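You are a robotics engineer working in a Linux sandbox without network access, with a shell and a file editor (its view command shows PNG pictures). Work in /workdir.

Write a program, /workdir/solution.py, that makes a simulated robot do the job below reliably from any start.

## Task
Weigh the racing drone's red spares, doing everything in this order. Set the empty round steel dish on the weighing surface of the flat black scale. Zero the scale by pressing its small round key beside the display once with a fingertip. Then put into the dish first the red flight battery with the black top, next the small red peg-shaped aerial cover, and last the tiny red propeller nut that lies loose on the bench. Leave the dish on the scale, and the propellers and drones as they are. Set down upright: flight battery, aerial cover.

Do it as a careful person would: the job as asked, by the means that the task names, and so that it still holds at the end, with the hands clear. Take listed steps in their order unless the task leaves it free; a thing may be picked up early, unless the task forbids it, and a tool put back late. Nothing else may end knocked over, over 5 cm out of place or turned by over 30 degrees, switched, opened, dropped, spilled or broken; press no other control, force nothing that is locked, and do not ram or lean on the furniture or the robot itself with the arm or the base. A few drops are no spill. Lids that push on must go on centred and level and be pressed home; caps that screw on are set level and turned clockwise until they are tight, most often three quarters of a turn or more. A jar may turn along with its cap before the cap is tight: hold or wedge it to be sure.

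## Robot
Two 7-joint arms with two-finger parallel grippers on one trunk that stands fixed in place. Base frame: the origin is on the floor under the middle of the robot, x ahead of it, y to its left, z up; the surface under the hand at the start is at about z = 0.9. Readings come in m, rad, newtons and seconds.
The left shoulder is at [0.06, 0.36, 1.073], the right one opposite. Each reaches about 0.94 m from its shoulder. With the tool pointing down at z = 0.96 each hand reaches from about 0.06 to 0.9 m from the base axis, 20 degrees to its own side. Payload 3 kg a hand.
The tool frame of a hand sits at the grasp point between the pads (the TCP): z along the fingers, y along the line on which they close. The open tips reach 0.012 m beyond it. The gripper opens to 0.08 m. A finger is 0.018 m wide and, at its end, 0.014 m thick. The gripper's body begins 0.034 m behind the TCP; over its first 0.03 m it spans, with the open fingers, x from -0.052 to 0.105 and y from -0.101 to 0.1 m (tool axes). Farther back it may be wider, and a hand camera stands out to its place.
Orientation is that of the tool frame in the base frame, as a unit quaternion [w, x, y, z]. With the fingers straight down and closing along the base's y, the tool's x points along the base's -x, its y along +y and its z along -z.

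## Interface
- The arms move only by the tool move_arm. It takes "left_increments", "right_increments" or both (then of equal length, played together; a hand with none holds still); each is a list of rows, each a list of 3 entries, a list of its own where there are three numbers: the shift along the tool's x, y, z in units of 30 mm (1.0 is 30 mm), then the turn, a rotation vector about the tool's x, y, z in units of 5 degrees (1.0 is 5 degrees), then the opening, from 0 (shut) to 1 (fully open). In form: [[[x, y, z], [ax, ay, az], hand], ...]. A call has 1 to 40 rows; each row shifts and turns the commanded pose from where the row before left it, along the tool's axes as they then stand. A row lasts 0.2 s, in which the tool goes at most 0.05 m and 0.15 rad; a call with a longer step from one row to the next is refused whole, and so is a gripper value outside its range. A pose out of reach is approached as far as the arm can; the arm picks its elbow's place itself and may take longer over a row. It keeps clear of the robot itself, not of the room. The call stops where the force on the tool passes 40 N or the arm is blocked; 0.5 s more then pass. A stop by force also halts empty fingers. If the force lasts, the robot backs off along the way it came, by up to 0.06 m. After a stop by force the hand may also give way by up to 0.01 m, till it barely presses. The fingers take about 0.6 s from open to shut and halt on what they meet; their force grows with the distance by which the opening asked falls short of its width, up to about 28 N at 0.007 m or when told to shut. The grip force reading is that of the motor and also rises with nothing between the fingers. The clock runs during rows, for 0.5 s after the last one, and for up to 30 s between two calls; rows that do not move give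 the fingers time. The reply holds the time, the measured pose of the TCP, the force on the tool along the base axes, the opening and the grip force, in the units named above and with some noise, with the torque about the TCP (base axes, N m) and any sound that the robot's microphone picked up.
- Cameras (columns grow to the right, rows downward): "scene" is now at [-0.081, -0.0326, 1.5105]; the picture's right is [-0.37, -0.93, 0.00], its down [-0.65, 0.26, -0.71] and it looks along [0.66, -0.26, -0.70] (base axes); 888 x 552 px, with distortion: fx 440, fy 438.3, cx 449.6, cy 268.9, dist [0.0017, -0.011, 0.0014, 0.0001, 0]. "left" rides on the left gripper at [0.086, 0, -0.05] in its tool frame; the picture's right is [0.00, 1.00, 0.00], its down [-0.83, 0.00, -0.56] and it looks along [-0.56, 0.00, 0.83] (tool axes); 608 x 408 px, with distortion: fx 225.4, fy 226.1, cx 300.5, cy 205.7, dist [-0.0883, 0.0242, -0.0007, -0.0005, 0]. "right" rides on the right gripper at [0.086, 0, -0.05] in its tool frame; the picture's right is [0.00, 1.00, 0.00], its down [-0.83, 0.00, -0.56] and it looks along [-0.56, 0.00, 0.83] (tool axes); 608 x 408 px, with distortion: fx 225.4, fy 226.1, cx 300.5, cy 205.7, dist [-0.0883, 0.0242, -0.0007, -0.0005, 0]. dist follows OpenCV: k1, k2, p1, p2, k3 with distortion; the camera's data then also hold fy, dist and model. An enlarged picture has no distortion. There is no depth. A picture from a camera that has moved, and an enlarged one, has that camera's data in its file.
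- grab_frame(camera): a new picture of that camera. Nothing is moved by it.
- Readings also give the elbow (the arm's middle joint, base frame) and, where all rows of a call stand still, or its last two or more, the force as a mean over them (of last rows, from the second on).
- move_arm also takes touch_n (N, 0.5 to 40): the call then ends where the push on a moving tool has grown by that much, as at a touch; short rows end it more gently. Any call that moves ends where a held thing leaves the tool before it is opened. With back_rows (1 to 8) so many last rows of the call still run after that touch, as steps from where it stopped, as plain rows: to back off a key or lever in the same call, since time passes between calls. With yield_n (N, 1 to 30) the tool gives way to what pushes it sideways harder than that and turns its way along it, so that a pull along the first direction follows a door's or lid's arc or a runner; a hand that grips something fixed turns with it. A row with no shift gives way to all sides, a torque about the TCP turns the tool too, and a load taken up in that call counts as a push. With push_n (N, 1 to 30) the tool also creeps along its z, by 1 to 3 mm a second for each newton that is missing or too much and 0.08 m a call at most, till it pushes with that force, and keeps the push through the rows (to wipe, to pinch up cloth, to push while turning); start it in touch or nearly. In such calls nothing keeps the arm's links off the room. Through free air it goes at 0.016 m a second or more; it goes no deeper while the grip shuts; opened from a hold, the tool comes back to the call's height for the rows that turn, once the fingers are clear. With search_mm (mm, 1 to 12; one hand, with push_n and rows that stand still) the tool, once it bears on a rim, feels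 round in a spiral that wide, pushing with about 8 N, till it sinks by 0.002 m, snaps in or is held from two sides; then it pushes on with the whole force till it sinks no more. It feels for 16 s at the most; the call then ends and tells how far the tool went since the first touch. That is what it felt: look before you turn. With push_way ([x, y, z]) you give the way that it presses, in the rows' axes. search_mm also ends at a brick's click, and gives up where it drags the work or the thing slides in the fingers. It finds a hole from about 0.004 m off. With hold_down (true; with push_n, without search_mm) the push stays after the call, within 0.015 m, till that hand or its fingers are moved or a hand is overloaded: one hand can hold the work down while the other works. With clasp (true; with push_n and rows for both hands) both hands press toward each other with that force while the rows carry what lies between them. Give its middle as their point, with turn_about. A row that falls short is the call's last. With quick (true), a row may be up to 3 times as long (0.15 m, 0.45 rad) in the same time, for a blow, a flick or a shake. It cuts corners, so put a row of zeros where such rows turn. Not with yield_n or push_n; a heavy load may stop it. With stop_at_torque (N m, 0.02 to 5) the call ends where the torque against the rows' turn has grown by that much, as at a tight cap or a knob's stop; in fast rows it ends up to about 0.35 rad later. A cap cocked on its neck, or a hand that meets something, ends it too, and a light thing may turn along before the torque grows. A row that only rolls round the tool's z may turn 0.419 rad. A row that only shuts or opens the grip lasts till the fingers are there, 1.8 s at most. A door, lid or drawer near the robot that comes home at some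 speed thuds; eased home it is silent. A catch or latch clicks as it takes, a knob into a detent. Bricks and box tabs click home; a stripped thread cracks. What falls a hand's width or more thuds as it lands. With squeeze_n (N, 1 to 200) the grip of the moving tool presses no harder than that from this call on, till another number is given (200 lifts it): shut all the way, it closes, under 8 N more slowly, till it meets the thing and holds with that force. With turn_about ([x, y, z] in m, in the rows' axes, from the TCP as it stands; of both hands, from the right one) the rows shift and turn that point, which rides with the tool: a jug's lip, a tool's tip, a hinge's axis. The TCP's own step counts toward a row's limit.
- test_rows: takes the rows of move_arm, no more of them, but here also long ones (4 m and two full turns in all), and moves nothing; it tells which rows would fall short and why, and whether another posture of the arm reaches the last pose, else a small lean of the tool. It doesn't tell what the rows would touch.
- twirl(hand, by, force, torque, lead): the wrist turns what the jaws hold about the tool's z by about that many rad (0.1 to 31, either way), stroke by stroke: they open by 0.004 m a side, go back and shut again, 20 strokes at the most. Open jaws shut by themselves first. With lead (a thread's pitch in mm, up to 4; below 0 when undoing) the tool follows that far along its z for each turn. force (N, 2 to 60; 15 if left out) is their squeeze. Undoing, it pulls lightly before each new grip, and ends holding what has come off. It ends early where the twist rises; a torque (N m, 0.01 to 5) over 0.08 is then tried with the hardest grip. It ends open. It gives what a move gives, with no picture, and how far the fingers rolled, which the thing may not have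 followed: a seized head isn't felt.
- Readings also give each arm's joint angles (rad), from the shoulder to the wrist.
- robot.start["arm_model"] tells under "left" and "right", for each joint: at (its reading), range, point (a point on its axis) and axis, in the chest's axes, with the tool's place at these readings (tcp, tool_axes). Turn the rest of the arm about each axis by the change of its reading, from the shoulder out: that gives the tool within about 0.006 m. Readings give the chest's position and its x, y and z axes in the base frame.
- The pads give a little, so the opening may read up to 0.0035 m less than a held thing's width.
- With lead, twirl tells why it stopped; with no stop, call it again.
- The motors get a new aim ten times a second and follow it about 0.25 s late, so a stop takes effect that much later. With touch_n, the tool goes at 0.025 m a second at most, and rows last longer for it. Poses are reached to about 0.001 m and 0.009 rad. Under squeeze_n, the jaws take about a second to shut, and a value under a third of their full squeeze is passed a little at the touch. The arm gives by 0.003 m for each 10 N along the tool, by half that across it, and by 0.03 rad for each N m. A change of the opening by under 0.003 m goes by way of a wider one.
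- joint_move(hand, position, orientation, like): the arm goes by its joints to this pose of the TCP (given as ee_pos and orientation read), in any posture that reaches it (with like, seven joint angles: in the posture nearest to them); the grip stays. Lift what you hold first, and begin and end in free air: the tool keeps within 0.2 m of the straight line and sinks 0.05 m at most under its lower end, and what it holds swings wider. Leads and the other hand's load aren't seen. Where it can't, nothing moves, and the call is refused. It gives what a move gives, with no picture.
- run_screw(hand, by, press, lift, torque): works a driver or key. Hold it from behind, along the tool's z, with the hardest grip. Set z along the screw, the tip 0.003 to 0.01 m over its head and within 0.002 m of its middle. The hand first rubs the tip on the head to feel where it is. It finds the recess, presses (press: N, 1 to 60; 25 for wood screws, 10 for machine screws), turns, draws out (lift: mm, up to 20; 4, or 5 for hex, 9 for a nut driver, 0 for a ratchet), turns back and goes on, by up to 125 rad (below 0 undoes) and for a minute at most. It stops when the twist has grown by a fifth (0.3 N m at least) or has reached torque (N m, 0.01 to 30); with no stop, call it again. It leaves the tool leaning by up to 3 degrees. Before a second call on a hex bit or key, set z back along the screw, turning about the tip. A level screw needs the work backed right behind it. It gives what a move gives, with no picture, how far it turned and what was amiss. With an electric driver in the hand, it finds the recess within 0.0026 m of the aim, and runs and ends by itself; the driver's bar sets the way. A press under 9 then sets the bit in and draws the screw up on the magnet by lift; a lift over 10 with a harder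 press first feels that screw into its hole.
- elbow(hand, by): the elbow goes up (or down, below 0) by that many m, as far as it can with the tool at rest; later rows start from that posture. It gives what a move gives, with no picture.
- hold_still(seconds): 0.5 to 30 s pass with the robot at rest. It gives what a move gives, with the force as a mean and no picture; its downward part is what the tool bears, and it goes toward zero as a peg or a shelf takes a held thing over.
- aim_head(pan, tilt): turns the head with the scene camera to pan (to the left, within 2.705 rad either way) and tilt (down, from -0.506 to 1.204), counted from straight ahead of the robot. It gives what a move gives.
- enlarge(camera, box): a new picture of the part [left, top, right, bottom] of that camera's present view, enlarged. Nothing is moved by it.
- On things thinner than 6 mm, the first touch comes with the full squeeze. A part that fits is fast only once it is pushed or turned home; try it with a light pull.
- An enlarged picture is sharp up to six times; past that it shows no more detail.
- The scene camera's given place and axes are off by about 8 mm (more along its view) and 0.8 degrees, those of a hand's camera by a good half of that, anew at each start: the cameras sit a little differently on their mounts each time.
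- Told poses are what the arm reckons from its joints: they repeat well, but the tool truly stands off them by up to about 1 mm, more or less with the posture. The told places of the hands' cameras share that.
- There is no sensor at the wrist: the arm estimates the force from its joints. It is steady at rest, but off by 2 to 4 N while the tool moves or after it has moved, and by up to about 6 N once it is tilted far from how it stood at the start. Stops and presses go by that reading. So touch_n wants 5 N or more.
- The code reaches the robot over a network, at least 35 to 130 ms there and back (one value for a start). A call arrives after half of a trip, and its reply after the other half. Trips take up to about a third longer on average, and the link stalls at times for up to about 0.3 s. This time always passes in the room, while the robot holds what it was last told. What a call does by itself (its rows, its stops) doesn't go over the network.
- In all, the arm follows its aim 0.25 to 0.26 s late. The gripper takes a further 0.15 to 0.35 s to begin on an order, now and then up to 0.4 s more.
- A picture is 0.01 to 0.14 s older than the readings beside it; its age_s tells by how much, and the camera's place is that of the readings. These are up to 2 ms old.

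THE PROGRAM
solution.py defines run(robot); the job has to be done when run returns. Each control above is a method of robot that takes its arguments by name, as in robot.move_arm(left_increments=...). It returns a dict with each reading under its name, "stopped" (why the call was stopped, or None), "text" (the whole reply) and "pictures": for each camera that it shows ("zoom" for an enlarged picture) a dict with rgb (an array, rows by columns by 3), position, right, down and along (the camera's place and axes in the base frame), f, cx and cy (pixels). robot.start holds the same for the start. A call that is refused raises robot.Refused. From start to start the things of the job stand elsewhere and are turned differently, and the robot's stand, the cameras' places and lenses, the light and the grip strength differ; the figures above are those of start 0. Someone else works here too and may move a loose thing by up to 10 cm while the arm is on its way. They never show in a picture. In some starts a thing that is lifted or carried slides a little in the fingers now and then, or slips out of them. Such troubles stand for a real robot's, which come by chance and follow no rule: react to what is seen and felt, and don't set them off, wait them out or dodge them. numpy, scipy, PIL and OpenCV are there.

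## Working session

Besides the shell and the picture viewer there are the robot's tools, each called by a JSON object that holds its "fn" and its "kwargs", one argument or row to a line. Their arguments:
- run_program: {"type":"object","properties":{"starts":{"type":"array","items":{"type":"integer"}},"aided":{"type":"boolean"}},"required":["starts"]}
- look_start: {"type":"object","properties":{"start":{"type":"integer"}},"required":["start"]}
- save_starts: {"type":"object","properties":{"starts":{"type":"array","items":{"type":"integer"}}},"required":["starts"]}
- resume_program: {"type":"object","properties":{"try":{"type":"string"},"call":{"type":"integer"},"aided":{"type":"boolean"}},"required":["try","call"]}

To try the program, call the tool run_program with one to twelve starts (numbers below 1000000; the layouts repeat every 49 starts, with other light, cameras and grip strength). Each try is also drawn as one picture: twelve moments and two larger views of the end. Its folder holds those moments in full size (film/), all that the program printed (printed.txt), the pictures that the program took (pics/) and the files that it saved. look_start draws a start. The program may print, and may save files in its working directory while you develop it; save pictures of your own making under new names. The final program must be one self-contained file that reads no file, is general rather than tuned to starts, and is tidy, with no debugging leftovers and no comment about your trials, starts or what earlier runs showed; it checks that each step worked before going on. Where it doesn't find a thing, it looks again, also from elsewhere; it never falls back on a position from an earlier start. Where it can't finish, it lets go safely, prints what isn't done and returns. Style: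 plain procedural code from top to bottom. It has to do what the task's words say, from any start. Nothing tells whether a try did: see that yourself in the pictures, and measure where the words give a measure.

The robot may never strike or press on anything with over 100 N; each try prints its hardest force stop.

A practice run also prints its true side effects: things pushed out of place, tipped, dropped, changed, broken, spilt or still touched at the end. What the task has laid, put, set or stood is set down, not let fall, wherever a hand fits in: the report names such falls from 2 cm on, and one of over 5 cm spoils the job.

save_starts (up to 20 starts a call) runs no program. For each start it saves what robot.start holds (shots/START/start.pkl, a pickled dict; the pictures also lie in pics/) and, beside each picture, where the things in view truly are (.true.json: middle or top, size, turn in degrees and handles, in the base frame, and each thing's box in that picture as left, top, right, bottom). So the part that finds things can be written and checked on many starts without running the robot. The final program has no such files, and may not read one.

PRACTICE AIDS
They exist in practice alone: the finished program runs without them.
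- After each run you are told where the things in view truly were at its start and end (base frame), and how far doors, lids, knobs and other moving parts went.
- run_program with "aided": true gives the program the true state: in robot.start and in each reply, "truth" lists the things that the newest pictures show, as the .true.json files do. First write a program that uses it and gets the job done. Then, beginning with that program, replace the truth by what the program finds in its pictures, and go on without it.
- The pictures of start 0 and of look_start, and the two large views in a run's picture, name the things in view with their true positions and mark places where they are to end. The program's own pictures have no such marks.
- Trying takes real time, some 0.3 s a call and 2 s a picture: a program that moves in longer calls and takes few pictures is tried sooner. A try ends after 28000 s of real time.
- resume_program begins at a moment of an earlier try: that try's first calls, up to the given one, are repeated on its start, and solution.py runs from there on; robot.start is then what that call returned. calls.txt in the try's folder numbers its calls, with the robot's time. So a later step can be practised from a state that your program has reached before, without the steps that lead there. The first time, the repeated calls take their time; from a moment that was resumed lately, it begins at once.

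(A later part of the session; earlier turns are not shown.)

```bash
cd /workdir && cat src/d_move.py
```

```text
# ---------------------------------------------------------------- moving

def command(control, **arguments):
    """Call a control that gives readings, and keep them; gives why it stopped early, if it did."""
    state['readings'] = getattr(state['robot'], control)(**arguments)
    return state['readings']['stopped']


def reading(hand, what):
    return np.array(state['readings'][f'{hand}_{what}'])


def stance_of(hand):
    axes = Rotation.from_quat(np.roll(reading(hand, 'orientation'), -1)).as_matrix()
    return reading(hand, 'ee_pos'), axes, arms[hand]['swivel']


def arrived(hand, stance):
    return norm(stance_of(hand)[0] - stance[0]) < 0.004


def gripping(hand, name):
    least, most = GRIPPED[name]
    return least < reading(hand, 'finger_gap') < most


def still_held(hand):
    """Note where the load is now, if there is one, and tell if the fingers still have it."""
    if arms[hand]['load']:
        name, (position, axes) = arms[hand]['load']
        tool, tool_turn, _ = stance_of(hand)
        things[name] = (tool + tool_turn @ position, tool_turn @ axes)
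        if not gripping(hand, name):
            print(f'The {name} slipped from the fingers.')
            arms[hand]['load'] = None
    return arms[hand]['load'] is not None


def send_rows(hand, rows, **options):
    """Play rows of (shift in m, turn in rad), both in the tool's axes."""
    rows = [[(shift / 0.03).tolist(), (np.degrees(twist) / 5).tolist(), arms[hand]['gap'] / 0.08]
            for shift, twist in rows]
    for first in range(0, len(rows), 40):
        stopped = command('move_arm', **{f'{hand}_increments': rows[first:first + 40]}, **options)
        if stopped:
            return stopped
    return None


def follow(hand, poses, step=0.025, **options):
    """Move the tool through poses in straight lines, by at most step a row."""
    rows, (position, axes, _) = [], stance_of(hand)
    for target, target_axes in poses:
        twist = Rotation.from_matrix(axes.T @ target_axes).as_rotvec()
        count = int(max(norm(target - position) / step, norm(twist) / 0.12)) + 1
        for _ in range(count):
            rows.append(((target - position) @ axes / count, twist / count))
            axes = axes @ Rotation.from_rotvec(twist / count).as_matrix()
        position = target
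    return send_rows(hand, rows, **options)


def set_gap(hand, gap, **options):
    arms[hand]['gap'] = gap
    send_rows(hand, [(np.zeros(3), np.zeros(3))] * 2, **options)


def swing(hand, postures):
    """Go through postures joint by joint, which keeps the elbow where it was planned."""
    for joints in postures:
        position, axes, arms[hand]['swivel'] = stance_at(hand, joints)
        like = joints - arms[hand]['drift']
        try:
            stopped = command('joint_move', hand=hand, position=position.tolist(), like=like.tolist(),
                              orientation=np.roll(Rotation.from_matrix(axes).as_quat(), 1).tolist())
            arms[hand]['drift'] = np.clip(reading(hand, 'joint angles') - like, -0.2, 0.2)
        except state['robot'].Refused:
            stopped = follow(hand, [(position, axes)], 0.015)
        if stopped:
            return stopped
    return None


def shift_to(hand, stance, step=0.02, **options):
    """A short move to a stance, with nothing in the way."""
    joints, reached = posture(hand, *stance)
    here = stance_of(hand)
    arms[hand]['swivel'] = stance[2]
    if reached and stretched(joints) and (norm(stance[0] - here[0]) > 0.06 or abs(stance[2]) > 20):
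        start, known = posture(hand, *here)
        start = start if known else reading(hand, 'joint angles')
        return swing(hand, np.linspace(start, joints, int(norm(stance[0] - here[0]) / (2.5 * step)) + 2)[1:])
    return follow(hand, [stance[:2]], step, **options)


def between(corners, step):
    """Postures along the lines that join these ones, no joint turning by more than step at a time."""
    return np.vstack([corners[0]] + [np.linspace(start, end, int(abs(end - start).max() / step) + 2)[1:]
                                     for start, end in zip(corners, corners[1:])])


def load_room(hand, joints):
    name, held = arms[hand]['load']
    return room(placed(*frames(hand, joints)[-1], placed(*held, hull(name))), name).min(-1)


def route(hand, goal):
    """The postures of the lowest clear way from above where the tool is to above a stance.

    A stretched arm may first draw back. Its links need no more room than they have at either end.
    """
    ends, gap = (stance_of(hand), goal), float(reading(hand, 'finger_gap'))
    name = arms[hand]['load'] and arms[hand]['load'][0]
    lowest, wanted, options = min(end[0][2] for end in ends), COMFORT.copy(), []
    for end in ends:
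        wanted[:4] = clearances(hand, posture(hand, *end)[0], gap, name, BENCH)[:4].clip(0.006, wanted[:4])
    for level in np.arange(lowest, 1.36, 0.012):
        above = [raised(hand, end, max(level - end[0][2], 0)) for end in ends]
        ways = [[posture(hand, *stance)[0] for stance in above]]
        for (position, axes, swivel), joints in zip(above, ways[0]):
            back, reached = posture(hand, position - 0.1 * unit((position - shoulder(hand)) * [1, 1, 0]), axes, swivel)
            if reached and stretched(joints):
                ways.append([ways[0][0], back, ways[0][1]])
        for corners in ways:
            path = between(corners, 0.05)
            share = ease(hand, path, gap, name, BENCH, wanted).min()
            if name:
                share = min(share, load_room(hand, path).min() / 0.014)
            options.append((share - 1.5 * level - 0.02 * len(corners), corners))
        merit, corners = max(options, key=lambda option: option[0])
        if merit > 0.95 - 1.5 * level:
            break
    return skim(hand, between(corners, 0.15), lowest, wanted) if name else between(corners, 0.3)


def skim(hand, knots, lowest, wanted):
    """Let a way down till the load just clears what is under it, so that it has little way to fall."""
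    gap, name = float(reading(hand, 'finger_gap')), arms[hand]['load'][0]
    drops, floors = np.arange(0, 0.4, 0.005), np.full(len(knots), lowest)
    for k in range(len(knots) - 1):
        for joints in np.linspace(knots[k], knots[k + 1], 6):
            stance = stance_at(hand, joints)
            column, reached = posture(hand, *raised(hand, stance, -drops))
            share = ease(hand, column, gap, name, BENCH, wanted)
            clear = (reached >= reached[0]) & (share >= min(share[0], 0.8)) & (load_room(hand, column) > 0.014)
            floors[k:k + 2] = floors[k:k + 2].clip(stance[0][2] - (drops * clear.cumprod()).max())
    stances = [stance_at(hand, joints) for joints in knots]
    return np.array([posture(hand, *raised(hand, stance, min(floor - stance[0][2], 0)))[0]
                     for stance, floor in zip(stances, floors)])


def pass_along(hand, path, goal):
    """Go through postures and on to a stance: by the joints as long as the elbow's place matters, then in rows."""
    stances = [stance_at(hand, joints) for joints in path]
    tight = [stretched(joints) or abs(stance[2]) > 10 for joints, stance in zip(path, stances)]
    count = len(np.trim_zeros(tight, 'b'))
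    if count and (shift_to(hand, stances[0]) or swing(hand, path[1:count])):
        return
    if count == len(path):
        shift_to(hand, goal)
    else:
        arms[hand]['swivel'] = 0.0
        follow(hand, [stance[:2] for stance in stances[count:] + [goal]], 0.018 if arms[hand]['load'] else 0.035)


def travel(hand, goal):
    """Take a hand, and what it holds, over everything in its way to a stance. Tells if both got there."""
    loaded = arms[hand]['load'] is not None
    for _ in range(3):
        pass_along(hand, route(hand, goal), goal)
        if loaded and not still_held(hand):
            return False
        if arrived(hand, goal):
            return True
    return False


def park(hand):
    if not arms[hand]['parked']:
        travel(hand, (np.array([0.42, 0.45 * SIDE[hand], 1.33]), tool_axes(-50 * SIDE[hand]), 0.0))
        arms[hand]['parked'] = True


def engage(hand):
    """One hand works at a time; the other one waits high at its side."""
    park('left' if hand == 'right' else 'right')
    arms[hand]['parked'] = False


# ---------------------------------------------------------------- looking

def snap(camera, box=None):
    if camera in SIDE:
        command('hold_still', seconds=0.5)
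    if box:
        picture = state['robot'].enlarge(camera=camera, box=box)['pictures']['zoom']
    else:
        picture = state['robot'].grab_frame(camera=camera)['pictures'][camera]
    view = make_view(camera, picture)
    if camera in SIDE:
        mask_fingers(view, *stance_of(camera)[:2], reading(camera, 'finger_gap'))
    if gains:
        classify(view)
    return view


def snap_head(point):
    """An enlarged picture from the head around a point."""
    size = np.array(state['head']['seen'].shape[::-1])
    corner = np.clip(project(state['head'], point) - size / 4.4, 0, size - size / 2.2 - 1)
    return snap('scene', np.r_[corner, corner + size / 2.2].astype(int).tolist())


# Where each hand stops to look on its flight over the bench.
LOOKOUTS = {
    'left': [(x, y, 1.24) for x, y in ((0.33, 0.3), (0.37, 0.2), (0.47, 0.25), (0.5, 0.13),
                                       (0.6, 0.17), (0.66, 0.08), (0.75, 0.1))],
    'right': [(x, y, 1.19) for x, y in ((0.32, -0.32), (0.34, -0.24), (0.42, -0.28), (0.47, -0.2), (0.57, -0.24),
                                        (0.6, -0.13), (0.68, -0.14), (0.72, -0.05), (0.78, -0.1))],
}
FOUND = {'scale': 0.5, 'dish': 0.53, 'battery': 0.5, 'cover': 0.6, 'nut': 0.45}


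def survey():
    """Fly both hands over the bench, calibrate the cameras, map the clutter and find the things."""
    command('aim_head', pan=-0.1, tilt=0.75)
    for hand in SIDE:
        position, axes, _ = stance_of(hand)
        follow(hand, [(position * [1, 1, 0] + UP * 1.28, axes),
                      (np.array([0.42, 0.45 * SIDE[hand], 1.33]), tool_axes(0))], 0.04)
        arms[hand]['gap'] = 0.004
    state['head'] = snap('scene')
    overviews, views = [state['head'], snap_head(np.array([0.55, -0.08, BENCH]))], []
    for hand, lookouts in LOOKOUTS.items():
        for k, lookout in enumerate(lookouts):
            axes = tool_axes((30 - 216 * k / (len(lookouts) - 1)) * SIDE[hand], 15 if k % 2 else 30)
            for aside in (-0.02, 0.02):
                follow(hand, [(lookout + aside * axes[:, 1], axes)], 0.04)
                views.append(snap(hand))
        follow(hand, [(np.array([0.42, 0.45 * SIDE[hand], 1.33]), tool_axes(-50 * SIDE[hand]))], 0.04)
    calibrate(overviews + views)
    for camera in mounts:
        gains[camera] = white_balance([view for view in overviews + views if view['camera'] == camera])
    for view in overviews + views:
        classify(view)
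    map_heights(views)
    for name in HEIGHT:
        if not accept(name, locate(name, overviews + views[::2], np.array([0.62, 0.0, BENCH]), 0.45)):
            if not accept(name, locate(name, views[1::2], np.array([0.62, 0.0, BENCH]), 0.55), 0.8):
                raise RuntimeError(f'the {name} is nowhere to be seen')
    map_clutter()


def accept(name, fit, strictness=1.0):
    """Take a fit as the thing's pose if it is good enough."""
    good = fit[0] > FOUND[name] * strictness
    if good:
        things[name] = fit[1:]
    return good


def look_over(point, yaw, height=0.19):
    """A view down on a point from a free hand, with the tool turned as near to that yaw as it can be."""
    yaws, leans, backs, rises = lattice(range(-180, 180, 20), (15, 35), (0, 0.06, 0.12), (0, 0.05, 0.1, 0.16)).T
    axes, options = tool_axes(yaws, leans), []
    for hand in SIDE:
        eye = point - backs[:, None] * unit((point - shoulder(hand)) * [1, 1, 0]) + UP * (height + rises[:, None])
        position = eye - apply(axes, HAND_CAMERA) - 0.05 * spin(yaws)[..., 0]
        joints, reached = posture(hand, position, axes, 0 * yaws)
        merit = (3 * ease(hand, joints, 0.04) + 0.5 * np.cos(np.radians(yaws - yaw)) - 4 * backs - 4 * rises
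                 + 20 * (room(position) - 0.06).clip(max=0) - 0.5 * arms[hand]['parked']
                 - 0.5 * stretched(joints) - 3 * strain(joints) - 9 * ~reached)
        options.append((merit.max(), hand, (position[merit.argmax()], axes[merit.argmax()], 0.0)))
    _, hand, stance = max(options, key=lambda option: option[0])
    engage(hand)
    travel(hand, stance)
    return snap(hand)


def search(name):
    """Find a thing that may have moved: first around where it was, then all over the bench."""
    last = ground(name, middle(name))
    around = [np.array([x, y, BENCH]) for x in (0.4, 0.6, 0.8) for y in (-0.25, -0.05, 0.15)]
    for point in [last] + sorted(around, key=lambda spot: norm(spot - last)):
        views = [look_over(point, yaw if point[1] < 0.15 else -yaw) for yaw in (170, 90, 10)] + [snap_head(point)]
        if accept(name, locate(name, [mask_load(name, view) for view in views], point, 0.18)):
            return
    raise RuntimeError(f'the {name} is nowhere to be seen')
```

```bash
cd /workdir && cat src/e_job.py src/z_dev.py dev/drop.py dev/sum.sh
```

```text
# ---------------------------------------------------------------- picking and placing

def all_grasps(name):
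    """Both hands' grasps as (merit, hand, stance), the best first; those like one that failed count for less."""
    grasps = []
    for hand in SIDE:
        for merit, stance in plan_grasps(hand, name):
            failures = sum(norm(stance[0] - position) < 0.01 and np.trace(stance[1].T @ axes) > 2.85
                           for position, axes, _ in state['failed'])
            grasps.append((max(merit - 0.25 * failures, min(merit, -0.3)) - 0.1 * (hand == 'left'), hand, stance))
    if not grasps:
        raise RuntimeError(f'the {name} is out of reach')
    return sorted(grasps, key=lambda grasp: -grasp[0])


def pick(hand, name, stance, confirmed):
    """Come down on a thing, looking at it on the way, grip it and lift it. Tells if that worked.

    Unless its place has just been confirmed, the hand turns back where it does not see the thing.
    """
    engage(hand)
    arms[hand]['gap'] = OPENING[name]
    over = {'dish': 0.05, 'battery': 0.045, 'cover': 0.032, 'nut': 0.02}[name]
    if not travel(hand, raised(hand, stance, over + 0.05)):
        return False
    for height in (over, 0):
        fit = refine(name, [snap(hand)], *things[name], 0.003)
        shift = fit[1] - things[name][0]
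        if norm(shift) < 0.008 and accept(name, fit, 0.75):
            stance = (stance[0] + shift, *stance[1:])
        elif not confirmed:
            return False
        shift_to(hand, raised(hand, stance, height), 0.005, touch_n=9)
    if arrived(hand, stance):
        if name == 'nut':
            feel_down(hand)
        set_gap(hand, 0.0, squeeze_n=14 if name == 'nut' else 200)
    if arms[hand]['gap'] or not gripping(hand, name):
        set_gap(hand, OPENING[name])
        shift_to(hand, raised(hand, stance, over))
        return False
    position, axes = held_as(name, stance_of(hand))
    if name != 'dish':
        position[1] -= (position - axes[:, 2] * (position @ axes[:, 2]))[1]     # the fingers centre it
    arms[hand]['load'] = (name, (position, axes))
    draw_out(hand, name)
    shift_to(hand, raised(hand, stance_of(hand), 0.02), 0.008)
    return still_held(hand)


def feel_down(hand):
    """Lower the fingertips onto what the flat nut lies on, and slide them around it.

    The scale's edge would tip under the touch. Where the nut has rolled under that edge, the scale is eased aside.
    """
    position, axes, _ = stance_of(hand)
    if abs(things['nut'][0][2] - BENCH - HEIGHT['scale']) > 0.005:
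        follow(hand, [(position - UP * 0.006, axes)], 0.001, touch_n=5)
        position = stance_of(hand)[0] + UP * 0.0003
    way = (middle('nut') - position) * [1, 1, 0]
    way *= norm(way) > 0.003
    follow(hand, [(position, axes), (position + way, axes)], 0.002)
    if distance_to('scale', middle('nut')) < 0.02:
        for name in things.keys() - {'nut'}:
            if middle(name)[2] > middle('nut')[2]:
                things[name] = (things[name][0] + 0.7 * way, things[name][1])


def draw_out(hand, name):
    """Slide the load out from under whatever overhangs it, such as a propeller's blade."""
    position, axes, swivel = stance_of(hand)
    far, yaws = lattice(np.arange(0, 0.04, 0.005), range(0, 360, 20)).T
    shifts = far[:, None] * spin(yaws)[..., 0]
    points = point_of(name, hull(name)) + UP * 0.015
    if room(points + UP * 0.02, name).min() < 0.008:
        joints, reached = posture(hand, position + shifts, axes, np.full(len(shifts), swivel))
        merit = (ramp(room(points + shifts[:, None], name).min(1), 0, 0.014)
                 + ease(hand, joints, OPENING[name], name) - 8 * far - 9 * ~reached)
        shift = shifts[merit.argmax()]
        for share in (0, 1):
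            shift_to(hand, (position + share * shift + UP * 0.002, axes, swivel), 0.005)


def lower(hand):
    """Lower the load till it touches. Tells if that was low enough for it to be borne."""
    name = arms[hand]['load'][0]
    snap(hand), snap_head(middle(name))  #DEBUG
    for _ in range(4):
        position, axes, _ = stance_of(hand)
        drop = point_of(name, hull(name))[:, 2].min() - ground(name, middle(name))[2]
        touched = follow(hand, [(position - UP * (max(drop, 0) + 0.008), axes)], 0.002, touch_n=6)
        if not still_held(hand):
            break
        if touched and position[2] - stance_of(hand)[0][2] > drop - 0.016:
            return True
    return False


def let_go(hand):
    """Open the fingers, at first only a little, and rise clear of the load."""
    name = arms[hand]['load'][0]
    set_gap(hand, float(reading(hand, 'finger_gap')) + 0.006)
    set_gap(hand, OPENING[name] - 0.004)
    arms[hand]['load'] = None
    axes = things[name][1]
    things[name] = (ground(name, middle(name)), spin(np.degrees(np.arctan2(axes[1, 0], axes[0, 0]))))
    shift_to(hand, raised(hand, stance_of(hand), 0.08), 0.01)


def put(hand, goals):
    """Set the load down on the best of the goals, or else on the bench. Tells if it was held to the end."""
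    name, held = arms[hand]['load']
    for places in (goals, on_bench):
        stance = plan_place(hand, name, held, stance_of(hand), places(name))[1]
        borne = stance and travel(hand, raised(hand, stance, 0.025)) and lower(hand)
        if not still_held(hand):
            return False
        if borne:
            break
    let_go(hand)
    return True


def transfer(name, goals, confirmed):
    """One attempt at moving a thing to a goal, or to a better place for a new grasp; then look at it."""
    grasps = all_grasps(name)
    goals = goals if upright(name) else on_bench
    merit, hand, stance = plan_transfer(name, grasps, goals(name))
    awkward = merit < min(grasps[0][0] - 0.15, -1 if name in state['regrasped'] else 0.3)
    if awkward and goals is not on_bench:
        goals = on_bench
        merit, hand, stance = plan_transfer(name, grasps, goals(name))
    if hand is None or clearances(hand, posture(hand, *stance)[0], OPENING[name], name, BENCH)[:7].min() < -0.008:
        raise RuntimeError(f'there is no room to grasp the {name}')
    done = pick(hand, name, stance, confirmed) and put(hand, goals)
    if not done:
        state['failed'].append(stance)
    elif awkward:
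        state['regrasped'].add(name)
    if not (done and accept(name, locate(name, [snap(hand)], things[name][0], 0.025))):
        search(name)
    return done


def in_place(name):
    """Whether a thing, as last seen, is where the job wants it."""
    if name == 'dish':
        return norm(things[name][0] - point_of('scale', PAN)) < 0.014
    inside = norm(things[name][0] - point_of('dish', UP * DISH_FLOOR[1])) < DISH_FLOOR[0] - RADIUS[name] / 2
    return inside and upright(name)


def bring(name, goals):
    """Move a thing to one of the goals. If it falls there, it is taken up again and set down."""
    confirmed, fallen_in = False, 0
    for _ in range(16):
        before = middle(name)
        done = transfer(name, goals, confirmed)
        there = (done and upright(name)) if goals is on_bench else in_place(name)
        fallen_in = fallen_in + 1 if there else 0
        if there and (done or fallen_in > 3):
            return
        confirmed = norm(middle(name) - before) < 0.005
    raise RuntimeError(f'the {name} does not get to its place')


def cut_off(name):
    """Whether the dish and the battery, once on the scale, would be in the arm's way, or add to a tight reach."""
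    now, actual = all_grasps(name)[0][0], dict(things)
    for other, goals in (('dish', on_scale), ('battery', in_dish)):
        spots, axes, costs = goals(other)
        things[other] = (spots[costs.argmin()], axes[0])
    later = all_grasps(name)[0][0]
    things.update(actual)
    state['cut'] = now, later  #DEBUG
    return later < max(now - 0.15, -0.6)


# ---------------------------------------------------------------- the scale

def read_display():
    """Look at the display: how long its writing is, or None if it is not where it should be."""
    view = look_over(point_of('scale', DISPLAY), 150)
    step = 0.0005
    across, along = np.arange(-0.018, 0.018, step), np.arange(-0.036, 0.036, step)
    row, column, _ = pixels(view, point_of('scale', DISPLAY + lattice(across, along, [0])))
    colour = view['colour'][row, column].reshape(len(across), -1, 3)
    r, g, b = cv2.split(cv2.GaussianBlur(colour, (0, 0), 2))
    green = ndimage.binary_opening((g > r + 1) & (g > b + 3), iterations=2).astype(np.uint8)
    state['green'] = green.mean()  #DEBUG
    if green.mean() < 0.3:
        return None
    face = ndimage.binary_erosion(cv2.fillConvexPoly(green, cv2.convexHull(cv2.findNonZero(green)), 1), iterations=6)
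    ink = face & (colour[..., 1] < 0.75 * ndimage.grey_closing(colour[..., 1], 11))
    written = np.flatnonzero(ndimage.binary_opening(ink).sum(0) > 2)
    return np.ptp(written) * step if len(written) else None


def press_key():
    """Press the zero key with the shut fingertips, turned for the most room. Tells if it clicked."""
    yaws = np.arange(-180.0, 180, 5)
    position, axes, options = point_of('scale', KEY) + UP * 0.012, tool_axes(yaws), []
    for hand in SIDE:
        joints, reached = posture(hand, position, axes, 0 * yaws)
        merit = ease(hand, joints, 0.0, 'scale') - strain(joints) - 9 * ~reached - 0.1 * (hand == 'left')
        options.append((merit.max(), hand, (position, axes[merit.argmax()], 0.0)))
    _, hand, stance = max(options, key=lambda option: option[0])
    engage(hand)
    arms[hand]['gap'] = 0.0
    if not travel(hand, raised(hand, stance, 0.06)):
        return False
    shift_to(hand, raised(hand, stance, 0.012))
    follow(hand, [(stance[0] - UP * 0.006, stance[1])], 0.002, touch_n=7)
    clicked = 'click' in state['readings']['text']
    shift_to(hand, raised(hand, stance, 0.06))
    return clicked


def zero_scale():
    """Press the key with the dish in its place; a press that took is never repeated."""
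    for _ in range(4):
        before = read_display()
        if before is None:
            search('scale')
        if not in_place('dish'):
            bring('dish', on_scale)
            continue
        clicked = press_key()
        after = read_display()
        if after and after < ZERO_WRITING:
            return
        if clicked:
            print('The key clicked, but zero could not be read on the display.')
            return
    raise RuntimeError('the zero key does not respond')


# ---------------------------------------------------------------- the job

def check_result():
    """Look into the dish from three sides, and say what is not in its place."""
    views = [look_over(things['dish'][0], yaw, 0.22) for yaw in (170, 90, 10)]
    for name in ('battery', 'cover', 'nut'):
        if not (accept(name, locate(name, views, things[name][0], 0.03), 0.7) and in_place(name)):
            print(f'Not done: the {name} is not seen in its place.')


def run(robot):
    state.update(robot=robot, readings=robot.start, regrasped=set(), failed=[],
                 outlines={name: outline(name, 0.35 * SIGHTS, 500) for name in HEIGHT})
    mounts.update({camera: np.zeros(6) for camera in ('scene', 'left', 'right')})
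    arms.update({hand: {'gap': 0.08, 'swivel': 0.0, 'drift': 0.0, 'load': None, 'parked': True} for hand in SIDE})
    to_do = ['dish onto the scale', 'zeroing', 'battery into the dish', 'cover into the dish', 'nut into the dish']
    try:
        survey()
        if cut_off('cover'):
            bring('cover', on_bench)
        bring('dish', on_scale)
        to_do.pop(0)
        zero_scale()
        to_do.pop(0)
        for name in ('battery', 'cover', 'nut'):
            bring(name, in_dish)
            to_do.pop(0)
        check_result()
    except (RuntimeError, robot.Refused) as trouble:
        print(f'Stopped because {trouble}. Not done: {", ".join(to_do) or "the last check"}.')
    for hand in SIDE:
        if still_held(hand):
            put(hand, on_bench)
        park(hand)




# ---- development shim
import pickle, time, traceback
np.set_printoptions(precision=3, suppress=True, linewidth=220)
_LOG = open('log.txt', 'w')
_T = {}; _V = []; _S = []
_N = {'scale': 'kitchen scale', 'dish': 'steel parts dish', 'battery': 'flight battery', 'cover': 'aerial cover', 'nut': 'propeller nut'}
def _log(*a):
    print('%5.0f' % state['readings']['time'], *a, file=_LOG, flush=True)
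def _desc(h, st):
    if st is None: return 'None'
    y, b, l = Rotation.from_matrix(st[1] @ np.diag([-1., 1, -1])).as_euler('ZXY', degrees=True)
    return '%s %s y%.0f l%.0f b%.0f s%.0f' % (h[0], np.round(st[0], 4).tolist(), y, l, b, st[2])
def _true(n):
    t = _T.get(_N[n])
    return '' if not t else 'TRUE %s yaw %s tilt %s foot %s' % (t['centre'], t.get('yaw'), t.get('tilt'), t['foot_top_z'][0])
class _Robot:
    def __init__(s, r): s.r = r; s.start = r.start; s.Refused = r.Refused; s.n = 0
    def __getattr__(s, k):
        def f(**a):
            s.n += 1
            try: r = getattr(s.r, k)(**a)
            except s.Refused as e:
                _log('   REFUSED', k, e); raise
            for t in r.get('truth') or []:
                if t['name'] == 'propeller nut':
                    c = t['centre']; near = any(arms[h]['load'] and arms[h]['load'][0] == 'nut' and norm(stance_of(h)[0] - c) < .03 for h in arms)
                    if not (near or c[2] < .925 or ('steel parts dish' in _T and norm(np.subtract(c, _T['steel parts dish']['centre'])) < .07)): continue
                o = _T.get(t['name']); held = [_N[arms[h]['load'][0]] for h in arms if arms[h]['load']]
                if o and t['name'] in _N.values() and t['name'] not in held and norm(np.subtract(o['centre'], t['centre'])) > .004: _log('SHIFT', t['name'], o['centre'], t['centre'], t.get('tilt'))
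                _T[t['name']] = t
            if k in ('move_arm', 'joint_move') and gains:
                h = a.get('hand') or list(a)[0].split('_')[0]; state['readings'] = r; st = stance_of(h)
                q = reading(h, 'joint angles'); F = frames(h, q); u = unit(F[4][0] - F[0][0]); e = F[3][0] - F[0][0]; l = unit(np.cross(UP, u))
                _log('   #%d' % s.n, k[0], _desc(h, st), 'sw%.0f' % (-SIDE[h] * np.degrees(np.arctan2(e @ l, e @ np.cross(u, l)))), 'q4 %.2f' % q[3], 'gap', r[h + '_finger_gap'], 'F', r[h + '_wrist_force'], r['stopped'] or '', *[l for l in r['text'].split('\n') if 'heard' in l])
            return r
        return f
def _wrap(name, before=None, after=None):
    g = globals()[name]
    def f(*a, **k):
        if before: _log(name, before(*a, **k))
        r = g(*a, **k)
        if after: _log(name, '->', after(r, *a, **k))
        return r
    globals()[name] = f
def _fit(r, n, fit, *a):
    if fit[1] is None: return n + ' nothing'
    return '%s %s %.2f %s z%s yaw %.0f %s' % (n, r, fit[0], fit[1] + fit[2][:, 2] * HEIGHT[n] / 2, np.round(fit[2][:, 2], 1), np.degrees(np.arctan2(fit[2][1, 0], fit[2][0, 0])), _true(n))
def _keep(v, *a):
    _V.append(({k: (cv2.imencode('.png', x)[1] if k in ('rgb', 'seen') else x) for k, x in v.items() if k not in ('classes', 'colour')}, dict(_T), dict(things), {h: (stance_of(h), dict(arms[h])) for h in SIDE}))
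    held = [arms[h]['load'][0] for h in SIDE if arms[h]['load'] and h == v['camera']]
    if held: _log('HELD', held[0], middle(held[0]), _true(held[0]))
    return 'view %d %s' % (len(_V) - 1, v['camera'])
def _shares(h, n, st):
    if st is None: return ''
    return np.round(1000 * clearances(h, posture(h, *st)[0], OPENING[n] - .002, n, ground(n, st[0])[2])).astype(int)
_wrap('accept', after=_fit); _wrap('snap', after=_keep)
_wrap('pick', lambda h, n, st, k: '%s %s %s' % (n, _desc(h, st), _shares(h, n, st)), lambda r, *a: r)
_wrap('put', lambda h, g: g.__name__, lambda r, *a: r); _wrap('search', lambda n: n); _wrap('lower', lambda h: _shares(h, arms[h]['load'][0], raised(h, stance_of(h), -.025)))
_wrap('plan_transfer', after=lambda r, n, g, *a: '%s %.2f of %.2f' % (n, r[0], g[0][0]))
_wrap('cut_off', after=lambda r, n: '%s %s' % (r, np.round(state['cut'], 2))); _wrap('read_display', after=lambda r: '%s %.2f' % (r, state['green'])); _wrap('press_key', after=lambda r: r)
_wrap('travel', after=lambda r, h, g: 'ok' if r else 'FAILED ' + _desc(h, g))
def _route(r, h, g):
    n = arms[h]['load'] and arms[h]['load'][0]; z = frames(h, r)[-1][0][:, 2]
    return '%s z %s %s %s' % (n, np.round(z if n else z.max(), 2), np.round(1000 * clearances(h, between(r, .03), float(reading(h, 'finger_gap')), n, BENCH).min(0)).astype(int), '%.0f' % (1000 * load_room(h, between(r, .03)).min()) if n else '')
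_wrap('route', after=_route)
_run = run
def run(robot):
    t = time.time()
    try: _run(_Robot(robot))
    except Exception: traceback.print_exc(); _log(traceback.format_exc())
    if 'dish' in things:
        c = project(state['head'], middle('dish') + UP * .02); state['robot'].enlarge(camera='scene', box=[int(c[0] - 89), int(c[1] - 55), int(c[0] + 89), int(c[1] + 55)])
    for n in _N: _log('END', n, _true(n))
    _log('real %.0f cpu %.0f' % (time.time() - t, time.process_time()))
    pickle.dump((_V, dict(mounts), dict(gains), {k: state.get(k) for k in ('heights', 'bare')}), open('views.pkl', 'wb'))

# ---- fault injection: let go of each named load once, somewhere on its way
_pass = pass_along; _R = np.random.default_rng()
def pass_along(hand, path, goal):
    n = arms[hand]['load'] and arms[hand]['load'][0]
    if n in _DROP and not (n == 'cover' and goal[0][2] < .965):
        _DROP.remove(n); k = int(len(path) * _R.uniform(.3, 1))
        _pass(hand, path[:k + 1], stance_at(hand, path[k])); _log('INJECT', n, stance_of(hand)[0])
        set_gap(hand, float(reading(hand, 'finger_gap')) + .007); set_gap(hand, 0.0); return
    _pass(hand, path, goal)
#!/bin/bash
for d in "$@"; do echo "== $d"; grep -E "${P:-False|FAILED|search|pick [a-z]|on_bench|lower|REFUSED|cut_off|SHIFT|left the tool|blocked|limit|Trace|real|thud}" $d/log.txt | sed -E 's/ +/ /g; s/TRUE/T/; s/z\[0\. 0\. 1\.\]//; s/\(the readings.*//; s/; the commanded.*//' | cut -c1-170; done
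```

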